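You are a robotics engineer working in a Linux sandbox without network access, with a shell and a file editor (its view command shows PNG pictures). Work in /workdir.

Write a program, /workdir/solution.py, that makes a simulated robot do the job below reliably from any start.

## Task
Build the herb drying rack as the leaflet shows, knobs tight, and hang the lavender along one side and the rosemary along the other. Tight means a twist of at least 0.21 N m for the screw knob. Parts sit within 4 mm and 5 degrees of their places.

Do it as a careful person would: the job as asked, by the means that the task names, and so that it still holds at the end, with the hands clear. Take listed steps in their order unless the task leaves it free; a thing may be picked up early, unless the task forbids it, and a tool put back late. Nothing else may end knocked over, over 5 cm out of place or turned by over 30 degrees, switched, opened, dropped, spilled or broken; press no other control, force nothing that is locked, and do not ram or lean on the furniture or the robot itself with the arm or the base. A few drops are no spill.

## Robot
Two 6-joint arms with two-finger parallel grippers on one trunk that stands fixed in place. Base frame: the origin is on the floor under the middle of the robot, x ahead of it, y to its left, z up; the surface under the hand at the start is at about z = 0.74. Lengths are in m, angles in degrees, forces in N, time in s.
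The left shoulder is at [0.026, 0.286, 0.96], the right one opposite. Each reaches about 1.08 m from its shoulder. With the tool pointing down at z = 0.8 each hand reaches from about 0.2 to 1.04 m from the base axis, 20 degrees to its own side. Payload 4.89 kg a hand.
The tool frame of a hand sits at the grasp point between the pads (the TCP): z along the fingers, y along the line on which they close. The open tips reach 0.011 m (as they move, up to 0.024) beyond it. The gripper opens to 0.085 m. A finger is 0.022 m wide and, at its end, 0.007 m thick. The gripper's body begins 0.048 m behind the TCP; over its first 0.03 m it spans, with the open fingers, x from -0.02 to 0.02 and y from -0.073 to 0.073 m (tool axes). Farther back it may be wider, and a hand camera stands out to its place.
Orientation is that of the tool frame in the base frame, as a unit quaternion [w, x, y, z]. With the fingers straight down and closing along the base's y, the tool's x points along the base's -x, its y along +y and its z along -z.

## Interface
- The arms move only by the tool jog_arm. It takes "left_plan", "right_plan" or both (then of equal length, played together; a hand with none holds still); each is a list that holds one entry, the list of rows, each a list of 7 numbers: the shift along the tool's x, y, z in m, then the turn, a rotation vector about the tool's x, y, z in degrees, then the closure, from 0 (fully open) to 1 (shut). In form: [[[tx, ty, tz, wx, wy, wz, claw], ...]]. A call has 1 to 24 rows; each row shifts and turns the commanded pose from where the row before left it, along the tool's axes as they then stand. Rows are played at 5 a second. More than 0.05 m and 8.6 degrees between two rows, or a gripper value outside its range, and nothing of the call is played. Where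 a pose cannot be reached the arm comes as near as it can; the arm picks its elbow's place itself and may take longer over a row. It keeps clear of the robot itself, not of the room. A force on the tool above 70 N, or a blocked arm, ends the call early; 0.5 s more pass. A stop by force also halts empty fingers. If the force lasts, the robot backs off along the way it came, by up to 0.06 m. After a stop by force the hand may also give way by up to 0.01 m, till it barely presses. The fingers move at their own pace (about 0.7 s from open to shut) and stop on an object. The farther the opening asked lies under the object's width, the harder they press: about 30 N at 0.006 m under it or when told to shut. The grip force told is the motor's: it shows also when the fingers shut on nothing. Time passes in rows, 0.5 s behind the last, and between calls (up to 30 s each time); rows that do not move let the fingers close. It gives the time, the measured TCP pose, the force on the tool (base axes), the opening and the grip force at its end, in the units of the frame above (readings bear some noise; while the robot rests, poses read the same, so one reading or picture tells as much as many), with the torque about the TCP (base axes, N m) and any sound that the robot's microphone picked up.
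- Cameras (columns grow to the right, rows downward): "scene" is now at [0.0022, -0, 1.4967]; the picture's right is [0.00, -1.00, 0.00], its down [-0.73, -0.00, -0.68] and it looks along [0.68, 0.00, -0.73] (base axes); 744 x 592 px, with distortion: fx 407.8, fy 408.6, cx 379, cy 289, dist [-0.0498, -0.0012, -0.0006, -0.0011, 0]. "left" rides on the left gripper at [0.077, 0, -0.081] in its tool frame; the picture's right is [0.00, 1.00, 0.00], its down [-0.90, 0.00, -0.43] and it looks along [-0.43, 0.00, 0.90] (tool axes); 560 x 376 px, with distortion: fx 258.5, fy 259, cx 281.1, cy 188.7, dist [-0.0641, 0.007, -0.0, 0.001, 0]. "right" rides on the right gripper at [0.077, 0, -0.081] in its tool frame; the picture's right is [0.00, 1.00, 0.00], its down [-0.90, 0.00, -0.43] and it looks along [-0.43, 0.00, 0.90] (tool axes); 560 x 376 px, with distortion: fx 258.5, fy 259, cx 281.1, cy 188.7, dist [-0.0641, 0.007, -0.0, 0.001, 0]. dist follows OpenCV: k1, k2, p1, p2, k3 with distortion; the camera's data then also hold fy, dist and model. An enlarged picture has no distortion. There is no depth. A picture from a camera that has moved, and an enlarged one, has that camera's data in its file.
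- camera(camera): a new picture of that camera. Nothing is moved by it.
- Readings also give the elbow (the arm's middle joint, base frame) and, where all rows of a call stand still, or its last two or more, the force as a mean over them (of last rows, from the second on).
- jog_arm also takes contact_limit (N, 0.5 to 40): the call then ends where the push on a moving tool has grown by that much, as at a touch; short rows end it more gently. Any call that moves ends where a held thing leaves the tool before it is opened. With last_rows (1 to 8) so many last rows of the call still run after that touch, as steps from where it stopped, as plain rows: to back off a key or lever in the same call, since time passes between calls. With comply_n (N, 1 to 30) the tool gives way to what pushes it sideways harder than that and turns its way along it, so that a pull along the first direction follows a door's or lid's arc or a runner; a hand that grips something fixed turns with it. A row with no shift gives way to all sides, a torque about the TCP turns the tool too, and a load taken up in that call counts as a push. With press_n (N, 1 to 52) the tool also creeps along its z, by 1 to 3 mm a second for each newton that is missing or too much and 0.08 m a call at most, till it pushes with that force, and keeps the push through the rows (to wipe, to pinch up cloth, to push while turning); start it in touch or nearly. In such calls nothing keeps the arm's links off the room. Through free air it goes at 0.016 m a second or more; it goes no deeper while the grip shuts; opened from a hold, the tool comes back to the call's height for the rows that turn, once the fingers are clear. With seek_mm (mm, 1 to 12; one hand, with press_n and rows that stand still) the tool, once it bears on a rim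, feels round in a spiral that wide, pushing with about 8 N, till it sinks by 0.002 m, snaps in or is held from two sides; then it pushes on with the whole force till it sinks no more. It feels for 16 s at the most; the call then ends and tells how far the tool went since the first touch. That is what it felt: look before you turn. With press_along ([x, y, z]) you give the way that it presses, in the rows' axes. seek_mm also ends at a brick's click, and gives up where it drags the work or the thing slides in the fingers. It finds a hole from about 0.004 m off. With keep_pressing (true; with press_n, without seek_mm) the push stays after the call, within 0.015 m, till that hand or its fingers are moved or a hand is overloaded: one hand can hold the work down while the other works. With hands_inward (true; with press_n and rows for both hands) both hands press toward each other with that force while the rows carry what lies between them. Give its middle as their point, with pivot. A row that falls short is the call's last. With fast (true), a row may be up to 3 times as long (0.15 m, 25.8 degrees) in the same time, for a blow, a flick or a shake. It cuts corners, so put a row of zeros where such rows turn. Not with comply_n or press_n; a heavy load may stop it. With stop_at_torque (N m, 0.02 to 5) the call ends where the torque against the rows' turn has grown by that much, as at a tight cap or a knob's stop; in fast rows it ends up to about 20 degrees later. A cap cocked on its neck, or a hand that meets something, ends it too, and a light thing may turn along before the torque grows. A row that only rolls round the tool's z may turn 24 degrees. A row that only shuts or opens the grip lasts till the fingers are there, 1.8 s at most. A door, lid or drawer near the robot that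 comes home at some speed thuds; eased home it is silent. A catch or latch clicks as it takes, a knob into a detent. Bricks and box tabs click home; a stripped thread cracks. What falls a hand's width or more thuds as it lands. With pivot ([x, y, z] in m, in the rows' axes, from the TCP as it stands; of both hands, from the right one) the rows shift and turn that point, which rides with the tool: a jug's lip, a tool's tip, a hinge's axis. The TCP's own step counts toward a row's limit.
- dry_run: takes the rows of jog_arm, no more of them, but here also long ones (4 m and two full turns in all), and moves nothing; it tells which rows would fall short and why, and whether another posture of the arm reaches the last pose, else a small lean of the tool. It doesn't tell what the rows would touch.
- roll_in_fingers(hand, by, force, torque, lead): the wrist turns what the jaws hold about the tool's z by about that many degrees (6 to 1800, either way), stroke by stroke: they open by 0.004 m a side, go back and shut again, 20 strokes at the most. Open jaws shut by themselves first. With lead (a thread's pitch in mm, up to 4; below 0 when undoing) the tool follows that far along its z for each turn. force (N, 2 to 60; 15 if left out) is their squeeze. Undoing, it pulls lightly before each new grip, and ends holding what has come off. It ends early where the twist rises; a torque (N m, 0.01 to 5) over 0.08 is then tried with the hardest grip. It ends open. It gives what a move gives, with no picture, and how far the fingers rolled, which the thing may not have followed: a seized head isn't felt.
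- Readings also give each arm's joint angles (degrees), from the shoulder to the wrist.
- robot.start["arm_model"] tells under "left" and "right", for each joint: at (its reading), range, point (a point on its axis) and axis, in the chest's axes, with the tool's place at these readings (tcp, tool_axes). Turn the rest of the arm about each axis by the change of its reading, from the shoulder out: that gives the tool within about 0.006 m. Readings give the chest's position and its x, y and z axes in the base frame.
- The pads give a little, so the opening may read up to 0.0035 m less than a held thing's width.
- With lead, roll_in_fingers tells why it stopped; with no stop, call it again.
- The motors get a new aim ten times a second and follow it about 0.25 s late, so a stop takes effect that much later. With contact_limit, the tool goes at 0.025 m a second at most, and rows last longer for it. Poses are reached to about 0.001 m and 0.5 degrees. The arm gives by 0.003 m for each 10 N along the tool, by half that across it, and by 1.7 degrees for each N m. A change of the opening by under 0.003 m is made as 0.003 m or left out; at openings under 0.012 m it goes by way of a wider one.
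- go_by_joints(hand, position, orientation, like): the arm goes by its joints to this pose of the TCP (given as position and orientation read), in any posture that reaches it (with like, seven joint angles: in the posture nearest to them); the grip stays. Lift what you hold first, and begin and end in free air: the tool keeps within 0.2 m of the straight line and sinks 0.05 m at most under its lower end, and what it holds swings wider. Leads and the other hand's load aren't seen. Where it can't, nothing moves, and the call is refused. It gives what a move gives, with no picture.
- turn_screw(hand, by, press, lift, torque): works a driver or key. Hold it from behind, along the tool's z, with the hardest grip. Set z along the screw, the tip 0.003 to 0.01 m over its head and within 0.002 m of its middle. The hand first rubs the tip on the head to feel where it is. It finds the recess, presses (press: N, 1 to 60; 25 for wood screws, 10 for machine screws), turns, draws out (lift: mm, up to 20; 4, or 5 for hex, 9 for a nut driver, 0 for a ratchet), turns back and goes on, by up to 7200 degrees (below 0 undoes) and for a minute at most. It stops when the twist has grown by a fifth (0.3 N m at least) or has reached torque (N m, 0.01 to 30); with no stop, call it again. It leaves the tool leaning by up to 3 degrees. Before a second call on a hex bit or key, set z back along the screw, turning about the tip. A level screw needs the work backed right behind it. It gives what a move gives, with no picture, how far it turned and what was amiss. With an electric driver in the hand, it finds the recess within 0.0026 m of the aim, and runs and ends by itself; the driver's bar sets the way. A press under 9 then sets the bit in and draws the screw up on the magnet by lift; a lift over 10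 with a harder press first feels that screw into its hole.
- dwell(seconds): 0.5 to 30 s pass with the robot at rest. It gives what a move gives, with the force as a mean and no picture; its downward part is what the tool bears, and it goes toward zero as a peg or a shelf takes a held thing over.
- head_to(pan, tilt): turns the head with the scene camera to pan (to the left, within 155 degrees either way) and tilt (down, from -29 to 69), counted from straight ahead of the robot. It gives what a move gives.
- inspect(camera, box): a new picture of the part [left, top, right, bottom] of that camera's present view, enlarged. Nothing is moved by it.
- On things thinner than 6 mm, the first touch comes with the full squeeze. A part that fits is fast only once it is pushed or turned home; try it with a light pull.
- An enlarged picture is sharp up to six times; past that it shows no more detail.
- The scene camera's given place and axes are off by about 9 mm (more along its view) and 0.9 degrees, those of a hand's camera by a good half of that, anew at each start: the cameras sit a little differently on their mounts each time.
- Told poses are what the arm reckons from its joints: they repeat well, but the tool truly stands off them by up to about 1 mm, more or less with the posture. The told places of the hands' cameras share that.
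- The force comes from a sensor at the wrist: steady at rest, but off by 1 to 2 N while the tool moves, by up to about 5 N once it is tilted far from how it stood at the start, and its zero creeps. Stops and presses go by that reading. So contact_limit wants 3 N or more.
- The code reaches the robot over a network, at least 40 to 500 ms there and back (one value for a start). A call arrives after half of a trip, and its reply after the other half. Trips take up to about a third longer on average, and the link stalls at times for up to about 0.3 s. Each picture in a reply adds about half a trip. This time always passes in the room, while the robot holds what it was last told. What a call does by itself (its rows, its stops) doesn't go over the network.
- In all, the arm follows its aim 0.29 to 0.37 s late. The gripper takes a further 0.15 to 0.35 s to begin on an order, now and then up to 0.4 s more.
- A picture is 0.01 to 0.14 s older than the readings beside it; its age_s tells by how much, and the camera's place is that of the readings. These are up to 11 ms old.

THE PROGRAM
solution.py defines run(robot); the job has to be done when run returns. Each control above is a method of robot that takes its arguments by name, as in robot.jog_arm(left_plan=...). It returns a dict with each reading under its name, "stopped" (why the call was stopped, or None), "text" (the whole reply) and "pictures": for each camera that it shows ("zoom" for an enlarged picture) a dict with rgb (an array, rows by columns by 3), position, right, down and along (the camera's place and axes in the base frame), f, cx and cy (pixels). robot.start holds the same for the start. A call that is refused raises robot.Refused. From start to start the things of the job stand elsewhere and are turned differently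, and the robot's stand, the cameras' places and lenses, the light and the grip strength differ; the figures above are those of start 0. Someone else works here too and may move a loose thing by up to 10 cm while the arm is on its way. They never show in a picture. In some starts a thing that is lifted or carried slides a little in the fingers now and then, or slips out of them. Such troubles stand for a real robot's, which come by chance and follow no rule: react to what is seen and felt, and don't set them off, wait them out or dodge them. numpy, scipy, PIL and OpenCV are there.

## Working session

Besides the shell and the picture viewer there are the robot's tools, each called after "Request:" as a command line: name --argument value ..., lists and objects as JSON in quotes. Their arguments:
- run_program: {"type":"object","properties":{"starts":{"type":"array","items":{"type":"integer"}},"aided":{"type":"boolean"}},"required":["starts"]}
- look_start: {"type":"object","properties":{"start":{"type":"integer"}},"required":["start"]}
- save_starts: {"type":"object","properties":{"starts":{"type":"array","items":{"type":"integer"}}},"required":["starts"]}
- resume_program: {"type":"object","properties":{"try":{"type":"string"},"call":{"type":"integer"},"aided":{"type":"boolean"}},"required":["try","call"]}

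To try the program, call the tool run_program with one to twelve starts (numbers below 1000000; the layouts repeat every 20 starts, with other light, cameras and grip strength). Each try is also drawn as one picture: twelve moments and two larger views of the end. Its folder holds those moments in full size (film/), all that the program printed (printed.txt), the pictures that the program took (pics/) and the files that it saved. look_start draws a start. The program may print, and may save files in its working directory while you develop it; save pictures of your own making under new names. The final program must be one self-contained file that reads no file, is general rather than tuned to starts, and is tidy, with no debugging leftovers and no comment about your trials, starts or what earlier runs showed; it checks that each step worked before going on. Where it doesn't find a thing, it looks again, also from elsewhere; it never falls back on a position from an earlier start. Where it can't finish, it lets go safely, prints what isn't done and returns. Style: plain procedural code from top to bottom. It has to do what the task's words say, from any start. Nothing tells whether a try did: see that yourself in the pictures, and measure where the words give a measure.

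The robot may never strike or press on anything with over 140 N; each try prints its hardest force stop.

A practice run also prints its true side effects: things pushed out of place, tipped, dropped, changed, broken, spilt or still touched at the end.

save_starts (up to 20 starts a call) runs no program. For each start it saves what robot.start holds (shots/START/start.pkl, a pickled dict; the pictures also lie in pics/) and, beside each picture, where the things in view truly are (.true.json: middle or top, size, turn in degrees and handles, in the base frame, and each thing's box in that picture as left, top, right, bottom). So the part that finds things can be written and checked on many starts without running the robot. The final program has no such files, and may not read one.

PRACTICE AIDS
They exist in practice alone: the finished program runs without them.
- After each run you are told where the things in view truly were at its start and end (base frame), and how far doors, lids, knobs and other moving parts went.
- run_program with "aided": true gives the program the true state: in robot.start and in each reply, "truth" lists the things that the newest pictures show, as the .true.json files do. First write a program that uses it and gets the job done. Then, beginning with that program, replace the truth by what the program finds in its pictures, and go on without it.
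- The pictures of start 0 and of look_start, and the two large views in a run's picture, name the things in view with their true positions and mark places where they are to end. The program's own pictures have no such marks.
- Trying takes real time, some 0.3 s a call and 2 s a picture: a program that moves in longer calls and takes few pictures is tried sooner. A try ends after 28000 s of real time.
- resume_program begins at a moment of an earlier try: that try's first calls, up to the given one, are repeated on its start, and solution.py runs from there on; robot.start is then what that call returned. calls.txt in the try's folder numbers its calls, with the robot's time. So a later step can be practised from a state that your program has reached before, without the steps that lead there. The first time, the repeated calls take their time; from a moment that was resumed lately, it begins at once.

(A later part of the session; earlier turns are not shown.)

```bash
cd /workdir; wc -l src/*.py; cat src/a_head.py src/b_motion.py
```

```text
   68 src/a_head.py
  212 src/b_motion.py
  323 src/c_vision.py
  123 src/d_finding.py
  751 src/e_steps.py
   14 src/x_exp.py
   41 src/z_debug.py
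 1532 total
"""Builds the herb drying rack and hangs the herbs on it.

The left hand builds the rack.  The right hand lifts each bunch by the lower end of its collar, and the left hand
takes it over by the upper end and hangs it.  Parts are found by their colour, then measured by fitting their edges.
Lengths are in m and angles in degrees.  Heights of parts count from the part's own top unless a name says otherwise.
"""
import cv2
import numpy as np
from scipy.optimize import least_squares
from scipy.spatial.transform import Rotation

# The robot.
HANDS = ("left", "right")
OPEN = 0.085
UP = np.array([0.0, 0.0, 1.0])
SHOULDERS = {"left": np.array([0.06, 0.42, 0.96]), "right": np.array([0.06, -0.42, 0.96])}
WRIST, WRIST_REACH, RACK_REACH = 0.24, 0.905, 0.85
CAMERA_PLACE = np.array([0.077, 0.0, -0.0812])
CAMERA_AXES = np.array([[0.0, 1.0, 0.0], [-0.90226, 0.0, -0.4312], [-0.4312, 0.0, 0.90226]])
MOUNT_SPREADS = [0.004, 0.004, 0.004, 0.4, 0.4, 0.4]
# Balls that cover the gripper's body, the wrist and the camera: x, y, z in the tool's frame, and the radius.
HAND_BALLS = [(0, -0.036, -0.06, 0.028), (0, 0.036, -0.06, 0.028), (0, 0, -0.1, 0.043), (0, 0, -0.15, 0.045),
              (0, 0, -0.2, 0.055), (0, 0, -0.25, 0.07), (0.045, 0, -0.11, 0.035), (0.085, 0, -0.1, 0.035)]

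# The table's rough height and the stretch of it that is searched, and the parts.
TABLE, TABLE_LOW, TABLE_HIGH = 0.74, (0.3, -0.65), (1.05, 0.8)
TRAY_FLOOR, LEAFLET_BEHIND_TRAY, LEAFLET_HEIGHT = 0.004, 0.06, 0.27
BASE_SIZE = (0.310, 0.120, 0.030)
RECESS_AT, RECESS_DEPTH = 0.055, 0.004
SOCKET_AT, SOCKET_DEPTH = 0.126, 0.0235
DISH_SIZE = (0.100, 0.058, 0.018)
POST_SIDE, POST_LENGTH, STUD_LENGTH = 0.022, 0.186, 0.0235
RAIL_SIZE = (0.284, 0.058, 0.012)
SLOTS_AT, POCKET_AT, POCKET_DEPTH = (-0.0615, -0.0135, 0.0345, 0.0825), 0.016, 0.003
KNOB_HEIGHT, KNOB_TORQUE = 0.021, 0.3
COLLAR_RADIUS, COLLAR_LENGTH, NECK_RADIUS, BUNCH_LENGTH = 0.0099, 0.018, 0.0043, 0.143
GENTLE_GRIP = 0.015
HERBS, LONG = ("lavender", "rosemary"), ("dish", "post", "rail")
# A part that gets this far under its place without a touch has nothing beneath it.
NOT_BORNE = -0.006

# For each kind of part: the middle and the half sizes of its box, and how wide it is between the fingers.
EXTENTS = {"base": ((0, 0, -0.015), (0.155, 0.06, 0.015)), "dish": ((0, 0, -0.009), (0.05, 0.029, 0.009)),
           "post": ((0, 0, -0.081), (0.011, 0.011, 0.105)), "rail": ((0, 0, -0.006), (0.142, 0.029, 0.006)),
           "knob": ((0, 0, -0.0105), (0.014, 0.014, 0.0105)),
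           **{herb: ((0, 0, -0.072), (0.016, 0.016, 0.072)) for herb in HERBS}}
WIDTHS = {"dish": 0.058, "post": 0.022, "rail": 0.058, "knob": 0.0275, "lavender": 0.0194, "rosemary": 0.0194}
# How far the left hand's finger tips reach down each part.
DEPTHS = {"dish": 0.012, "post": 0.035, "rail": 0.0095, "knob": 0.0165, "lavender": 0.0095, "rosemary": 0.0095}

# Colours as hue, width of hue, least strength and least brightness; the cell size of views from above.
COLOURS = {"brown": (-38, 22, 0.12, 25), "wood": (-65, 16, 0.22, 45), "green": (-125, 34, 0.12, 0),
           "purple": (72, 28, 0.2, 0), "blue": (133, 30, 0.12, 0)}
CELL = 0.0025
# The least colour score with which a part counts as seen from close by.
LEAST_SCORES = {"base": 0.1, "dish": 0.26, "post": 0.2, "rail": 0.1, "knob": 0.36, "lavender": 0.26, "rosemary": 0.26}

# What is known while the program runs: the robot, its last reply, each hand's aim, the cameras' errors, the parts.
S = {}


class Trouble(Exception):
    """A step did not work out this time."""


class Missing(Exception):
    """A step cannot be done."""


# ---------------------------------------------------------------------------------------------------------- geometry
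# A pose is a pair: a place and a matrix of axes.

def turn(vector):
    """The rotation by a rotation vector."""
    return cv2.Rodrigues(np.radians(np.asarray(vector, float)))[0]


def turn_between(a, b):
    """The rotation vector, in the axes a, that turns them into the axes b."""
    return Rotation.from_matrix(a.T @ b).as_rotvec(degrees=True)


def flat(x, y, z, yaw):
    return np.array([x, y, z]), turn([0, 0, yaw])


def down(yaw):
    """Tool axes with the fingers down; at yaw 0 they close along y and the camera is on the robot's side."""
    return turn([0, 0, yaw]) @ np.diag([-1.0, 1.0, -1.0])


def yaw_of(axes):
    return np.degrees(np.arctan2(-axes[0, 1], axes[1, 1]))


def lean_of(axes):
    return np.degrees(np.arccos(min(1.0, abs(axes[2, 2]))))


def fold(angle, period, middle=0.0):
    return (angle - middle + period / 2) % period - period / 2 + middle


def at(pose, points):
    """Points given in a pose's own frame, seen from outside."""
    return np.asarray(points, float) @ pose[1].T + pose[0]


def within(pose, points):
    return (np.asarray(points, float) - pose[0]) @ pose[1]


def chain(a, b):
    return at(a, b[0]), a[1] @ b[1]


def inverse(pose):
    return -pose[0] @ pose[1], pose[1].T


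def nudged(pose, change):
    """The pose shifted along and turned about its own axes."""
    return chain(pose, (change[:3], turn(change[3:6])))


def corners(middle, half):
    return np.asarray(middle) + np.array([[a, b, c] for a in (-1, 1) for b in (-1, 1) for c in (-1, 1)]) * half


def gap(a, b):
    """The level distance between two places."""
    return float(np.hypot(a[0] - b[0], a[1] - b[1]))


# ------------------------------------------------------------------------------------------------------------ motion

def told_tool(hand):
    w, x, y, z = S["reply"][hand + "_orientation"]
    return np.array(S["reply"][hand + "_position"]), Rotation.from_quat([x, y, z, w]).as_matrix()


def tool(hand):
    """The tool's pose, made to agree with the pose of its camera in the newest picture."""
    place, axes = told_tool(hand)
    shift, twist = S["bias"][hand]
    return place + shift, twist @ axes


def opening(hand):
    return S["reply"][hand + "_grip_width"]


def tip_reach(width):
    """How far the finger tips reach beyond the tool's point at this opening."""
    return np.sqrt(0.0568 ** 2 - (width / 2 - 0.0055) ** 2) - 0.0324


def tilt_and_yaw(axes):
    """A tool's axes as a tilt about a level axis and a yaw that lies inside the wrist's range."""
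    pivot = np.cross(-UP, axes[:, 2])
    tilt = pivot / max(np.linalg.norm(pivot), 1e-9) * np.degrees(np.arccos(np.clip(-axes[2, 2], -1, 1)))
    return np.r_[tilt[:2], fold(yaw_of(turn(-tilt) @ axes), 360, -20)]


def rows_through(hand, poses, step):
    """Rows from the hand's aim through the poses."""
    rows, (place, axes) = [], S["aim"][hand]
    for goal in poses:
        first, last = np.r_[place, tilt_and_yaw(axes)], np.r_[goal[0], tilt_and_yaw(goal[1])]
        way = last - first
        count = np.ceil(max(np.linalg.norm(way[:3]) / step, np.linalg.norm(way[3:]) / min(7.0, 400 * step), 1))
        for x, y, z, tilt_x, tilt_y, yaw in np.linspace(first, last, int(count) + 1)[1:]:
            new = np.array([x, y, z]), turn([tilt_x, tilt_y, 0]) @ down(yaw)
            rows.append([*((new[0] - place) @ axes), *turn_between(axes, new[1])])
            place, axes = new
    return rows


def play(plans, **options):
    """Plays rows of six numbers for one hand or both.  Tells whether they ran to their end."""
    count = max(len(rows) for rows in plans.values())
    for first in range(0, count, 24):
        part = {hand: (rows + [[0.0] * 6] * count)[first:min(count, first + 24)] for hand, rows in plans.items()}
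        S["reply"] = S["robot"].jog_arm(**options, **{
            hand + "_plan": [[[float(v) for v in row] + [S["claw"][hand]] for row in rows]]
            for hand, rows in part.items()})
        for hand, rows in part.items():
            aim = S["aim"][hand]
            for row in rows:
                aim = nudged(aim, np.array(row))
            error = np.r_[within(aim, tool(hand)[0]), turn_between(aim[1], tool(hand)[1])]
            lost = S["reply"]["stopped"] or "press_n" in options
            S["aim"][hand] = tool(hand) if lost else nudged(aim, 0.25 * error * (np.abs(rows).max() > 0))
            log_move(hand, options)  #DBG
        if S["reply"]["stopped"]:
            return False
    return True


def set_opening(hand, width):
    S["claw"][hand] = float(np.clip(1 - width / OPEN, 0, 1))


def move(hand, *poses, width=None, step=0.045):
    """Goes through the poses in free air."""
    if width is not None:
        set_opening(hand, width)
    if not play({hand: rows_through(hand, poses, step) + [[0.0] * 6]}):
        raise Trouble(f"the {hand} hand was stopped: {S['reply']['stopped']}")
    if np.linalg.norm(tool(hand)[0] - poses[-1][0]) > 0.006:
        raise Trouble(f"the {hand} hand fell short of its goal")


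def feel(hand, *poses, limit=4.0, step=0.005):
    """Goes slowly through the poses.  Tells whether it met something on the way."""
    return not play({hand: rows_through(hand, poses, step)}, contact_limit=limit)


def grip(hand, width):
    set_opening(hand, width)
    play({hand: [[0.0] * 6]})
    return opening(hand)


def raised(pose, by):
    return pose[0] + by * UP, pose[1]


def drawn_back(pose, by):
    return pose[0] - by * pose[1][:, 2], pose[1]


def at_height(pose, z):
    return np.array([pose[0][0], pose[0][1], z]), pose[1]


def reachable(hand, pose):
    return np.linalg.norm(pose[0] - WRIST * pose[1][:, 2] - SHOULDERS[hand]) < WRIST_REACH


def leaned(hand, pose):
    """The pose, leaned outward as far as the arm needs in order to reach it."""
    out = (pose[0] - SHOULDERS[hand]) * [1, 1, 0]
    for angle in range(40):
        axes = turn(angle * np.cross(out, UP) / np.linalg.norm(out)) @ pose[1]
        if reachable(hand, (pose[0], axes)):
            return pose[0], axes
    raise Trouble(f"a place is out of the {hand} arm's reach")


def clearance(pose, width):
    """How far a hand at this pose stays from the leaflet, from the rack and from the space under the rack."""
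    balls = np.array(HAND_BALLS + [(0, s * (width / 2 + out), z, radius) for s in (-1, 1) for out, z, radius in (
        (0.002, tip_reach(width) - 0.011, 0.01), (0.012, -0.025, 0.016))])
    places, (tray, half) = at(pose, balls[:, :3]), S["tray"]
    room = [np.maximum(half[0] + LEAFLET_BEHIND_TRAY - within(tray, places)[:, 0],
                       places[:, 2] - S["table"] - LEAFLET_HEIGHT)]
    for kind, part in [(kind, part) for (kind, _), part in S["placed"].items()] + [("base", S["base"])] * bool(S["base"]):
        middle, half = EXTENTS[kind]
        local = within(part, places) - middle
        room.append(np.linalg.norm(np.maximum(np.c_[np.abs(local[:, :2]), local[:, 2]] - half, 0), axis=1))
    return (np.array(room) - balls[:, 3]).min()


def travel(hand, goal, height, width=None):
    """Goes up, across at no less than the height over the table, and down to the goal."""
    z = S["table"] + height
    poses = [at_height(pose, z) for pose in (S["aim"][hand], goal) if pose[0][2] < z - 0.002]
    move(hand, *[leaned(hand, pose) for pose in poses + [goal]], width=width)


def park(*hands):
    """Takes the hands up and aside, out of the scene camera's view."""
    plans = {}
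    for hand in hands:
        goal = np.array([0.4, 0.5 * np.sign(SHOULDERS[hand][1]), S["table"] + 0.41]), down(0)
        start = at_height(S["aim"][hand], max(S["aim"][hand][0][2], S["table"] + 0.3))
        plans[hand] = rows_through(hand, [leaned(hand, start), goal], 0.045) + [[0.0] * 6]
    play(plans)
```

```bash
cd /workdir; cat src/c_vision.py
```

```text
# ---------------------------------------------------------------------------------------------------------- pictures

def pose_of(shot):
    u, _, vt = np.linalg.svd(np.array([shot["right"], shot["down"], shot["along"]]).T)
    return np.array(shot["position"]), u @ vt


def look(camera, points=None):
    """An undistorted picture, enlarged so that it just shows the points."""
    lens = S["lens"][camera]
    height, width = lens["rgb"].shape[:2]
    box = np.array([0, 0, width, height])
    if points is not None:
        told = S["scene"] if camera == "scene" else chain(tool(camera), (CAMERA_PLACE, CAMERA_AXES.T))
        seen = within(nudged(told, S["error"][camera]), np.reshape(points, (-1, 3)))
        xy = np.clip(seen[:, :2] / np.maximum(seen[:, 2:], 0.02), -1.3, 1.3)
        uv = xy * (1 + lens["dist"][0] * (xy ** 2).sum(1, keepdims=True)) * lens["f"] + [lens["cx"], lens["cy"]]
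        size = box[2:] * np.clip(((np.ptp(uv, axis=0) + 8) / box[2:]).max(), 1 / 6, 1)
        corner = np.clip((uv.min(0) + uv.max(0) - size) / 2, 0, box[2:] - size)
        box = np.r_[corner, corner + size]
    reply = S["robot"].inspect(camera=camera, box=[int(round(v)) for v in box])
    log_truth(reply)  #DBG
    shot = reply["pictures"]["zoom"]
    pic = {"camera": camera, "told": pose_of(shot), "rgb": shot["rgb"], "f": shot["f"],
           "middle": np.array([shot["cx"], shot["cy"]])}
    pic["pose"] = nudged(pic["told"], S["error"][camera])
    if camera == "scene":
        S["scene"] = pic["told"]
    else:
        pic["tool"] = chain(pic["told"], inverse((CAMERA_PLACE, CAMERA_AXES.T)))
        pic["opening"] = opening(camera)
        place, axes = told_tool(camera)
        S["bias"][camera] = pic["tool"][0] - place, pic["tool"][1] @ axes.T
    log_pic(pic)  #DBG
    return pic


def project(pic, points, pose=None):
    seen = within(pose or pic["pose"], points)
    return seen[..., :2] / np.maximum(seen[..., 2:], 1e-3) * pic["f"] + pic["middle"]


def sample(image, uv):
    uv = uv.astype(np.float32)
    return cv2.remap(image, uv[..., 0], uv[..., 1], cv2.INTER_LINEAR, borderMode=cv2.BORDER_REPLICATE)


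def covered(pic, bodies):
    """A mask of what lies behind these bodies, each given by points that span it."""
    mask = np.zeros(pic["rgb"].shape[:2], np.uint8)
    for points in bodies:
        cv2.fillConvexPoly(mask, cv2.convexHull(project(pic, points).clip(-5000, 5000).astype(np.int32)), 1)
    return cv2.dilate(mask, np.ones((5, 5)))


def in_view(pic, points, past_fingers=True):
    """Which of the points lie in the picture and are not hidden by the camera's own gripper or by what it holds."""
    uv = project(pic, points)
    seen = ((uv > 3) & (uv < np.array(pic["rgb"].shape[1::-1]) - 4)).all(-1)
    if "held" in pic:
        seen &= sample(pic["held"], uv[None])[0] == 0
    if "tool" in pic and past_fingers:
        eye, local = within(pic["tool"], pic["pose"][0]), within(pic["tool"], points)
        half, tip = pic["opening"] / 2, tip_reach(pic["opening"])
        slant = (half - 0.0055) / (tip + 0.0324)
        for x in (0.018, 0.011, 0.0, -0.011):
            share = (eye[0] - x) / np.maximum(eye[0] - local[..., 0], 1e-6)
            y = np.abs(eye[1] + share * (local[..., 1] - eye[1])) - half
            back = tip - eye[2] - share * (local[..., 2] - eye[2])
            finger = (x < 0.012) & (back > -0.001) & (y > 0.0005) & (y < 0.009 + 0.4 * back)
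            linkage = (back > 0.033) & (y > -0.0005 - slant * (back - 0.036)) & (y < back - 0.008)
            seen &= ~((share < 1) & (finger | linkage))
    return seen


# ------------------------------------------------------------------------------------------------------ edge fitting
# An outline is an array of short strokes, each a pair of points on an edge of the part.

def line(a, b, count, trim=0.1):
    a, b = np.array(a, float), np.array(b, float)
    points = a + (b - a) * np.linspace(trim, 1 - trim, count)[:, None]
    return np.stack([points, points + (b - a) / np.linalg.norm(b - a) * 1e-4], 1)


def ring(middle, radius, count, first=0.0, last=360.0):
    angles = np.radians(first + (last - first) * (np.arange(count)[:, None] + 0.5) / count + [0, 0.5])
    return middle + radius * np.stack([np.cos(angles), np.sin(angles), 0 * angles], -1)


def frame(middle, half_x, half_y, count_x, count_y, trim=0.1):
    ends = middle + np.array([[-1, -1, 0], [1, -1, 0], [1, 1, 0], [-1, 1, 0], [-1, -1, 0]]) * [half_x, half_y, 0]
    return np.concatenate([line(ends[k], ends[k + 1], (count_x, count_y)[k % 2], trim) for k in range(4)])


def flanks(eye, radius, top, bottom, count):
    """The two lines where an upright cylinder turns out of sight."""
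    away = np.arctan2(eye[1], eye[0])
    spread = np.arccos(min(1.0, radius / max(np.hypot(eye[0], eye[1]), 1e-6)))
    feet = [radius * np.array([np.cos(away + s * spread), np.sin(away + s * spread), 0]) for s in (-1, 1)]
    return np.concatenate([line(foot + top * UP, foot + bottom * UP, count) for foot in feet])


def edges_near(pic, strokes, normals, reach):
    """The offsets, in pixels along each stroke's normal, and the strengths of the likeliest edges near it."""
    if "smooth" not in pic:
        pic["smooth"] = cv2.GaussianBlur(12 * np.sqrt(pic["rgb"].astype(np.float32) + 4), (0, 0), 0.9)
    steps = np.arange(-np.ceil(reach) - 1.5, np.ceil(reach) + 1.6, 0.5)
    across = strokes[:, :1] + normals[:, None] * steps[:, None]
    along = normals[:, None, ::-1] * [1, -1]
    profile = np.mean([sample(pic["smooth"], across + k * along) for k in (-3, -1, 1, 3)], 0)
    slope = np.linalg.norm(profile[:, 2:] - profile[:, :-2], axis=2)
    a, b, c = slope[:, :-2], slope[:, 1:-1], slope[:, 2:]
    strength = ((b > a) & (b >= c) & (b > 1.6)) * b / (b + 5)
    offset = steps[2:-2] + np.clip(0.25 * (a - c) / np.minimum(a - 2 * b + c, -1e-6), -0.5, 0.5)
    likeliest = np.argsort(-strength * np.exp(-(steps[2:-2] / reach) ** 2), axis=1)[:, :10]
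    return np.take_along_axis(offset, likeliest, 1), np.take_along_axis(strength, likeliest, 1)


def matches(offsets, strengths, shifts, width=1.0):
    """How well each stroke, once it is shifted, matches each of the edges near it."""
    return strengths / (1 + ((offsets - shifts[..., None]) / (1.5 * width)) ** 2) ** 2


def best_of_many(offsets, strengths, slopes, gain):
    """Scatters guesses widely, then ever more narrowly around the best of them.  Gives the very best."""
    dice, count = np.random.default_rng(0), slopes.shape[1]
    guesses = np.r_[np.zeros((1, count)), 1.3 * dice.normal(size=(1500, count))]
    offsets, strengths = offsets.astype(np.float32), strengths.astype(np.float32)
    for width in (3.0, 2.2, 1.6, 1.2, 1.0):
        match = matches(offsets, strengths, (guesses @ slopes.T).astype(np.float32), width).max(2)
        best = guesses[np.argsort(0.5 * (guesses ** 2).sum(1) - gain * match.sum(1))[:40]]
        scatter = np.linalg.cholesky(np.linalg.inv(slopes.T @ slopes / len(slopes) / width ** 2 + np.eye(count)))
        guesses = np.r_[best, np.repeat(best, 14, 0) + 0.7 * dice.normal(size=(560, count)) @ scatter.T]
    return best[0]


def fit_edges(pics, model, spreads, past_fingers=True):
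    """Finds the numbers, each expected within its spread of zero, that lay a model's outlines on the pictures' edges.

    model(numbers) gives for each picture the outline and the camera's pose.  Gives the numbers, their support (the
    share of the visible strokes that lie on an edge, in the worst picture), and a merit by which fits are compared.
    """
    spreads, numbers = np.array(spreads, float), np.zeros(len(spreads))
    for wide in (True, False, False):
        found, models = [], [model((numbers + step) * spreads) for step in np.r_[[0 * numbers], np.eye(len(numbers)) / 50]]
        for pic, shapes in zip(pics, zip(*models)):
            (outline, pose), (uv, *moved) = shapes[0], [project(pic, *shape) for shape in shapes]
            normals = (uv[:, 1] - uv[:, 0])[:, ::-1] * [-1, 1]
            normals /= np.linalg.norm(normals, axis=1, keepdims=True) + 1e-12
            slopes = 50 * ((np.array(moved) - uv)[:, :, 0] * normals).sum(2).T
            noise = 0.4 + 0.00015 * pic["f"] / np.median(np.linalg.norm(outline[:, 0] - pose[0], axis=1))
            reach = np.clip(3 * np.percentile(np.linalg.norm(slopes, axis=1), 90) * wide, 2 + 4 * noise, 90)
            offsets, strengths = edges_near(pic, uv, normals, reach)
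            seen = in_view({**pic, "pose": pose}, outline[:, 0], past_fingers)
            found.append((offsets / noise, strengths * seen[:, None], slopes / noise, seen))
        offsets, strengths, slopes, seen = (np.concatenate(part) for part in zip(*found))
        gain, rows = min(1.0, 40 / max(seen.sum(), 1)), np.arange(len(seen))
        change = best_of_many(offsets, strengths, slopes, 1.5 * gain) if wide else 0 * numbers
        for _ in range(4):
            match = matches(offsets, strengths, slopes @ change)
            nearest = rows, match.argmax(1)
            weighted = slopes.T * 1.5 * gain * match[nearest]
            change = np.linalg.solve(weighted @ slopes + np.eye(len(numbers)), weighted @ offsets[nearest] - numbers)
        numbers = numbers + change
    on_edge = ((np.abs(offsets - (slopes @ change)[:, None]) < 1.6) & (strengths > 0)).any(1)
    merit = (match[nearest].sum() - 0.3 * seen.sum()) * min(1.0, 40 / len(seen)) * 1.5 - 0.5 * numbers @ numbers
    log_fit(pics, [project(pic, *shape) for pic, shape in zip(pics, model(numbers * spreads))], on_edge, seen)  #DBG
    shares = np.split(on_edge, np.cumsum([len(entry[3]) for entry in found])[:-1])
    return numbers * spreads, min(hit.sum() / max(entry[3].sum(), 12) for hit, entry in zip(shares, found)), merit


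def fit_part(pics, outline, starts, spreads):
    """The pose of a part that fits the pictures best, sought near each of the starts, and the share on its edges.

    outline(eye) is the part's outline as seen from a place in its own frame.
    """
    def fit(pose, spreads):
        shapes = [outline(within(pose, pic["pose"][0])) for pic in pics]
        change, support, merit = fit_edges(
            pics, lambda v: [(at(nudged(pose, v), shape), pic["pose"]) for shape, pic in zip(shapes, pics)], spreads)
        return nudged(pose, change), support, merit

    fits = [fit(start, spreads) for start in starts]
    part, support, merit = max([fits[0][:2] + (fits[0][2] + 1,)] + fits[1:], key=lambda fit: fit[2])
    log_job(pics, outline, starts, spreads, part, support, merit)  #DBG
    return part, support


def around(pose, *steps):
    """The pose nudged by all combinations of the steps, given for each of its six freedoms; the least nudge first."""
    changes = np.stack(np.meshgrid(*steps, *[[0]] * (6 - len(steps))), -1).reshape(-1, 6)
    order = np.linalg.norm(changes * [1, 1, 1, 0.001, 0.001, 0.001], axis=1).argsort()
    return [nudged(pose, change) for change in changes[order]]


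def lying(shift, spin):
    """Spreads for a part that rests flat at a known height."""
    return [shift, shift, 0.0003, 0.05, 0.05, spin]


# ---------------------------------------------------------------------------------------------- outlines of the parts

def pad_outline(width):
    half, tip, strokes = width / 2, tip_reach(width), []
    slant = np.array([0.066, tip + 0.081]) / np.hypot(0.066, tip + 0.081)
    crest_x, crest_z = 0.006 + 0.005 * slant[1], tip - 0.005 + 0.005 * slant[0]
    for inner, rubber, outer in np.outer((-1, 1), half + np.array([0, 0.0015, 0.0065])):
        strokes += [line((-0.006, inner, tip), (0.006, inner, tip), 10),
                    line((-0.011, inner, tip - 0.005), (-0.011, inner, tip - 0.022), 10),
                    line((0.011, outer, tip - 0.005), (0.011, outer, tip - 0.0375), 10),
                    line((0.011, rubber, tip - 0.005), (0.011, rubber, tip - 0.0375), 8),
                    line((crest_x, inner, crest_z), (crest_x, outer, crest_z), 8, 0.2),
                    line((0.011, rubber, tip - 0.0375), (0.011, outer, tip - 0.0375), 5, 0.2)]
    return np.concatenate(strokes)


def box_outline(eye, size, top, foot, rounding, counts):
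    """For each side of a box its foot where the side faces the eye, and else its top."""
    half, strokes = np.array(size) / 2, []
    for axis, side in ((0, -1), (0, 1), (1, -1), (1, 1)):
        out, along = side * np.eye(3)[axis], np.eye(3)[1 - axis] * (half[1 - axis] - rounding)
        middle = out * half[axis] + UP * (foot if eye @ out - half[axis] > 0.02 * eye[2] else top)
        strokes.append(line(middle - along, middle + along, counts[axis], 0.03))
    return np.concatenate(strokes)


def base_outline(eye):
    """The sides, and the sockets and recesses that are still empty."""
    strokes = [box_outline(eye, BASE_SIZE, 0.0, foot, 0.002, (9, 13)) for foot in (0.0, -BASE_SIZE[2])]
    for side in (-1, 1):
        if ("post", side) not in S["placed"]:
            strokes.append(frame((side * SOCKET_AT, 0, 0), 0.0113, 0.0113, 5, 5, 0.15))
        if ("dish", side) not in S["placed"]:
            strokes.append(frame((side * RECESS_AT, 0, 0), 0.0513, 0.0303, 8, 5))
    return np.concatenate(strokes)


def dish_outline(eye):
    return box_outline(eye, DISH_SIZE, -0.0004, 0.004 - DISH_SIZE[2], 0.007, (12, 16))


def post_outline(eye):
    """The top and the two long edges that bound the shaft; the origin is the middle of the wooden top."""
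    half = POST_SIDE / 2
    feet = np.array([[-1, -1, 0], [1, -1, 0], [1, 1, 0], [-1, 1, 0]]) * (half - 0.0002)
    bearing = fold(np.degrees(np.arctan2(feet[:, 1] - eye[1], feet[:, 0] - eye[0])), 360,
                   np.degrees(np.arctan2(-eye[1], -eye[0])))
    strokes = [frame((0, 0, -0.0003), half - 0.0002, half - 0.0002, 6, 6, 0.15), stud_outline(eye)]
    if np.hypot(eye[0], eye[1]) > 0.03:
        strokes += [line(foot, foot - 0.15 * UP, 12, 0.03) for foot in feet[[bearing.argmin(), bearing.argmax()]]]
    return np.concatenate(strokes)


def stud_outline(eye):
    """The tip, and the flanks down to where the rail begins; the origin is that of the post."""
    away = np.degrees(np.arctan2(eye[1], eye[0]))
    return np.concatenate([ring(STUD_LENGTH * UP, 0.002, 6, away + 135, away + 225),
                           ring(STUD_LENGTH * UP, 0.002, 4, away - 60, away + 60),
                           flanks(eye, 0.003, STUD_LENGTH - 0.001, RAIL_SIZE[2] + 0.001, 6)])


def held_post_outline(eye):
    """What the hand's camera, on the post's -x side, sees of it between and below the fingers."""
    half = POST_SIDE / 2 - 0.0002
    strokes = [line((x, -0.009, z), (x, 0.009, z), 12, 0) for x, z in (
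        (half, -0.0003), (-half, -0.0003), (-half, 0.0012 - POST_LENGTH))]
    strokes += [line((-half, y, -0.045), (-half, y, 0.01 - POST_LENGTH), 10, 0) for y in (-half, half)]
    return np.concatenate(strokes + [stud_outline(eye), ring(STUD_LENGTH * UP, 0.002, 8)])


def rail_outline(eye):
    length, half = RAIL_SIZE[0] / 2, RAIL_SIZE[1] / 2
    strokes = []
    for s in (-1, 1):
        stops = sorted([-length, length] + [s * x + t for x in SLOTS_AT for t in (-0.006, 0.006)])
        strokes += [line((s * length, -half, 0), (s * length, half, 0), 8), ring((s * SOCKET_AT, 0, 0), 0.00375, 12)]
        strokes += [line((a, s * half, 0), (b, s * half, 0), 6) for a, b in zip(stops[::2], stops[1::2])]
        for x in s * np.array(SLOTS_AT):
            strokes += [line((x - 0.011, s * 0.005, 0), (x + 0.011, s * 0.005, 0), 4, 0.15),
                        line((x - 0.006, s * 0.0096, -POCKET_DEPTH), (x + 0.006, s * 0.0096, -POCKET_DEPTH), 2, 0.3)]
            for t in (-1, 1):
                strokes += [line((x + t * 0.011, s * 0.005, 0), (x + t * 0.011, s * 0.027, 0), 3, 0.2),
                            line((x + t * 0.006, s * 0.0096, -POCKET_DEPTH),
                                 (x + t * 0.006, s * 0.027, -POCKET_DEPTH), 3, 0.2)]
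    return np.concatenate(strokes)


def rail_end_outline(side):
    """An outline of just one end of the rail, with the hole for the stud."""
    def outline(eye):
        ends = frame((side * (RAIL_SIZE[0] / 2 - 0.022), 0, 0), 0.022, RAIL_SIZE[1] / 2, 12, 12, 0.04)
        return np.concatenate([ends[side * ends[:, 0, 0] > RAIL_SIZE[0] / 2 - 0.043],
                               ring((side * SOCKET_AT, 0, 0), 0.00375, 8)])
    return outline


def knob_outline(eye):
    """The edge of the top, and those stretches of the belly and of the foot that face the eye."""
    away, slant = np.degrees(np.arctan2(eye[1], eye[0])), max(np.hypot(eye[0], eye[1]) / abs(eye[2]), 0.1)
    belly, foot = np.degrees(np.arccos([-0.1 / slant, 0.1 / slant]))
    return np.concatenate([ring(-0.0017 * UP, 0.0127, 24), ring(-0.006 * UP, 0.0136, 16, away - belly, away + belly),
                           ring(-0.017 * UP, 0.0132, int(foot / 6), away - foot, away + foot)])


def collar_outline(eye):
    """The collar's upper half; the origin is the middle of the collar's end, and the herbs lie along -z."""
    away = np.degrees(np.arctan2(eye[1], eye[0]))
    strokes = [ring(0 * UP, COLLAR_RADIUS, 12, away - 75, away + 75)]
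    if eye[2] > 0:
        strokes.append(ring(0 * UP, COLLAR_RADIUS, 16, away + 90, away + 270))
    if np.hypot(eye[0], eye[1]) > 0.03:
        strokes.append(flanks(eye, COLLAR_RADIUS, 0, -COLLAR_LENGTH * 0.6, 6))
    return np.concatenate(strokes)


def bunch_outline(eye):
    """The collar and the neck."""
    away, end = np.degrees(np.arctan2(eye[1], eye[0])), -COLLAR_LENGTH
    strokes = [collar_outline(eye), ring(end * UP, COLLAR_RADIUS - 0.0003, 12, away - 75, away + 75),
               flanks(eye, NECK_RADIUS, end - 0.014, end - 0.03, 8)]
    if eye[2] < end:
        strokes += [ring(end * UP, COLLAR_RADIUS - 0.0003, 5, away + a, away + a + 45) for a in (100, 215)]
    return np.concatenate(strokes)
```

```bash
cd /workdir; cat src/d_finding.py
```

```text
# ---------------------------------------------------------------------------------------------------- finding by colour

def chroma(rgb):
    """Each pixel's tint as a complex number: how much redder, and how much bluer, than green it is."""
    logs = np.log(cv2.GaussianBlur(rgb.astype(np.float32), (0, 0), 0.8) + 6)
    return logs[..., 0] - logs[..., 1] + 1j * (logs[..., 2] - logs[..., 1])


def grey_point(shot):
    """The tint that the grey table top has in one of the first pictures."""
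    pic = {"pose": pose_of(shot), "rgb": shot["rgb"], "f": shot["f"], "middle": np.array([shot["cx"], shot["cy"]])}
    grid = plan_grid((0.45, TABLE_LOW[1]), TABLE_HIGH)[::3, ::3].reshape(-1, 2)
    points = np.c_[grid, np.full(len(grid), TABLE)]
    column, row = project(pic, points[in_view(pic, points)]).astype(int).T
    light = shot["rgb"].max(2)[row, column]
    tint = chroma(shot["rgb"])[row, column][light >= np.median(light)]
    grey = np.median(tint.real) + 1j * np.median(tint.imag)
    for radius in (0.2, 0.12, 0.08):
        grey = tint[np.abs(tint - grey) < radius].mean()
    return grey


def colour_map(pic, name):
    """How well each pixel matches a colour, from 0 to 1."""
    if name not in pic:
        tint, light = chroma(pic["rgb"]) - S["grey"][pic["camera"]], pic["rgb"].max(2).astype(float)
        if name == "pale":
            match = np.clip((0.22 - np.abs(tint)) / 0.08, 0, 1) * np.clip((light - 40) / 20, 0, 1)
        else:
            hue, width, least, darkest = COLOURS[name]
            match = np.clip(2 - 2 * np.abs(fold(np.angle(tint, deg=True) - hue, 360)) / width, 0, 1)
            match *= np.clip((np.abs(tint) - least) / 0.08, 0, 1) * np.clip((light - darkest) / 15, 0, 1)
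        pic[name] = match.astype(np.float32)
    return pic[name]


def plan_grid(low, high):
    return np.stack(np.meshgrid(*(np.arange(a, b, CELL) for a, b in zip(low[:2], high[:2])), indexing="ij"), -1)


def plan_view(pic, colour, grid, z):
    """The colour as seen from straight above, for what lies at the height z.

    What is out of view, or hidden by parts that are in their places, counts a half.
    """
    points = np.dstack([grid, np.full(grid.shape[:2], z)])
    blur = 0.4 * CELL * pic["f"] / max(pic["pose"][0][2] - z, 0.05)
    if colour == "edge":
        logs = cv2.GaussianBlur(np.log(pic["rgb"].max(2).astype(np.float32) + 10), (0, 0), blur + 0.6)
        slope = np.hypot(*np.gradient(sample(logs, project(pic, points))))
        view = np.clip(cv2.dilate(slope, np.ones((3, 3))) / 0.02 - 1, 0, 1)
    else:
        view = sample(cv2.GaussianBlur(colour_map(pic, colour), (0, 0), blur), project(pic, points))
    rack = covered(pic, [at(pose, corners(*EXTENTS[kind])) for (kind, _), pose in S["placed"].items()])
    return np.where(in_view(pic, points) & (sample(rack, project(pic, points)) == 0), view, 0.5).astype(np.float32)


def patch(half_x, half_y, x=0.0, y=0.0):
    cells = plan_grid((-half_x, -half_y), (half_x, half_y)).reshape(-1, 2)
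    return cells - cells.mean(0) + [x, y]


def sides(half_x, half_y, width):
    """Four strips around a rectangle."""
    return [strip for s in (-1, 1) for strip in (patch(half_x, width / 2, 0, s * (half_y + width / 2)),
                                                 patch(width / 2, half_y, s * (half_x + width / 2), 0))]


def pattern(kind):
    """A part's looks as layers of (colour, height over its support, whether it is there, points), and yaws to try."""
    if kind in ("base", "rail"):
        colour, (x, y, z) = ("brown", np.array(BASE_SIZE) / 2) if kind == "base" else ("wood", np.array(RAIL_SIZE) / 2)
        return ([(colour, z, True, patch(x / 2, y, s * x / 2)) for s in (-1, 1)]
                + [(colour, z, False, strip) for strip in sides(x + z / 2, y + z / 2, 0.012)]), range(0, 180, 4)
    if kind == "dish":
        return ([("pale", 0.012, True, patch(0.046, 0.025))]
                + [("pale", 0.012, False, strip) for strip in sides(0.053, 0.033, 0.007)]), range(0, 180, 6)
    if kind == "dish on grey":
        return ([("pale", 0.012, True, patch(0.046, 0.025))]
                + [("edge", 0.016, True, strip) for strip in sides(0.048, 0.027, 0.003)]
                + [("edge", 0.012, False, np.concatenate(sides(0.066, 0.045, 0.007)))]), range(0, 180, 6)
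    if kind == "knob":
        return ([("brown", 0.012, True, patch(0.008, 0.008)), ("wood", 0.012, False, patch(0.016, 0.016))]
                + [("brown", 0.012, False, strip) for strip in sides(0.019, 0.019, 0.007)]), [0]
    if kind == "post":
        return ([("wood", z, True, patch(0.008, 0.008)) for z in (0.01, 0.07, 0.13, 0.183)]
                + [("wood", z, False, np.concatenate(sides(h, h, 0.007))) for z, h in ((0, 0.02), (0.186, 0.014))]), [0]
    head, other = ("purple", "green") if kind == "lavender" else ("green", "purple")
    return ([("wood", 0.01, True, patch(0.008, 0.003, 0.009, s * 0.005)) for s in (-1, 1)]
            + [("wood", 0.01, False, patch(0.004, 0.008, -0.008)), ("green", 0.01, False, patch(0.005, 0.003, -0.011)),
               ("pale", 0.011, False, patch(0.008, 0.002, 0.03)), ("pale", 0.012, False, patch(0.03, 0.003, 0.07)),
               ("wood", 0.01, False, np.concatenate([patch(0.012, 0.003, 0.034, s * 0.01) for s in (-1, 1)])),
               (head, 0.014, True, patch(0.014, 0.008, 0.112)),
               (other, 0.014, False, patch(0.014, 0.008, 0.112))]), range(0, 360, 4)


def search(pic, kind, low, high, floor):
    """The places between low and high where the picture shows such a part, as (score, x, y, yaw), the best first."""
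    layers, yaws = pattern(kind)
    size = int(max(np.linalg.norm(points, axis=1).max() for *_, points in layers) / CELL) + 2
    grid = plan_grid(np.array(low[:2]) - size * CELL, np.array(high[:2]) + size * CELL)
    views = {(colour, z): plan_view(pic, colour, grid, floor + z) for colour, z, *_ in layers}
    best, best_yaw = np.zeros(grid.shape[:2]), np.zeros(grid.shape[:2])
    for yaw in yaws:
        score = 1.0
        for colour, z, there, points in layers:
            cells = np.rint(points @ turn([0, 0, yaw])[:2, :2].T / CELL).astype(int)
            first = np.minimum(cells.min(0), 0)
            kernel = np.zeros(np.maximum(cells.max(0), 0) - first + 1, np.float32)
            np.add.at(kernel, tuple((cells - first).T), 1 / len(points))
            share = cv2.filter2D(views[colour, z], -1, kernel, anchor=(int(-first[1]), int(-first[0])))
            score = score * (share if there else 1 - share)
        best_yaw[score > best] = yaw
        best = np.maximum(best, score)
    best, best_yaw, grid = (a[size:-size, size:-size] for a in (best, best_yaw, grid))
    found, apart = [], {"base": 0.1, "rail": 0.1, "dish": 0.05, "dish on grey": 0.05, "post": 0.05}.get(kind, 0.024)
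    while best.max() > 0.1 and len(found) < 10:
        cell = np.unravel_index(best.argmax(), best.shape)
        found.append((best[cell], *grid[cell], best_yaw[cell]))
        best[np.linalg.norm(grid - grid[cell], axis=2) < apart] = 0
    return found
```

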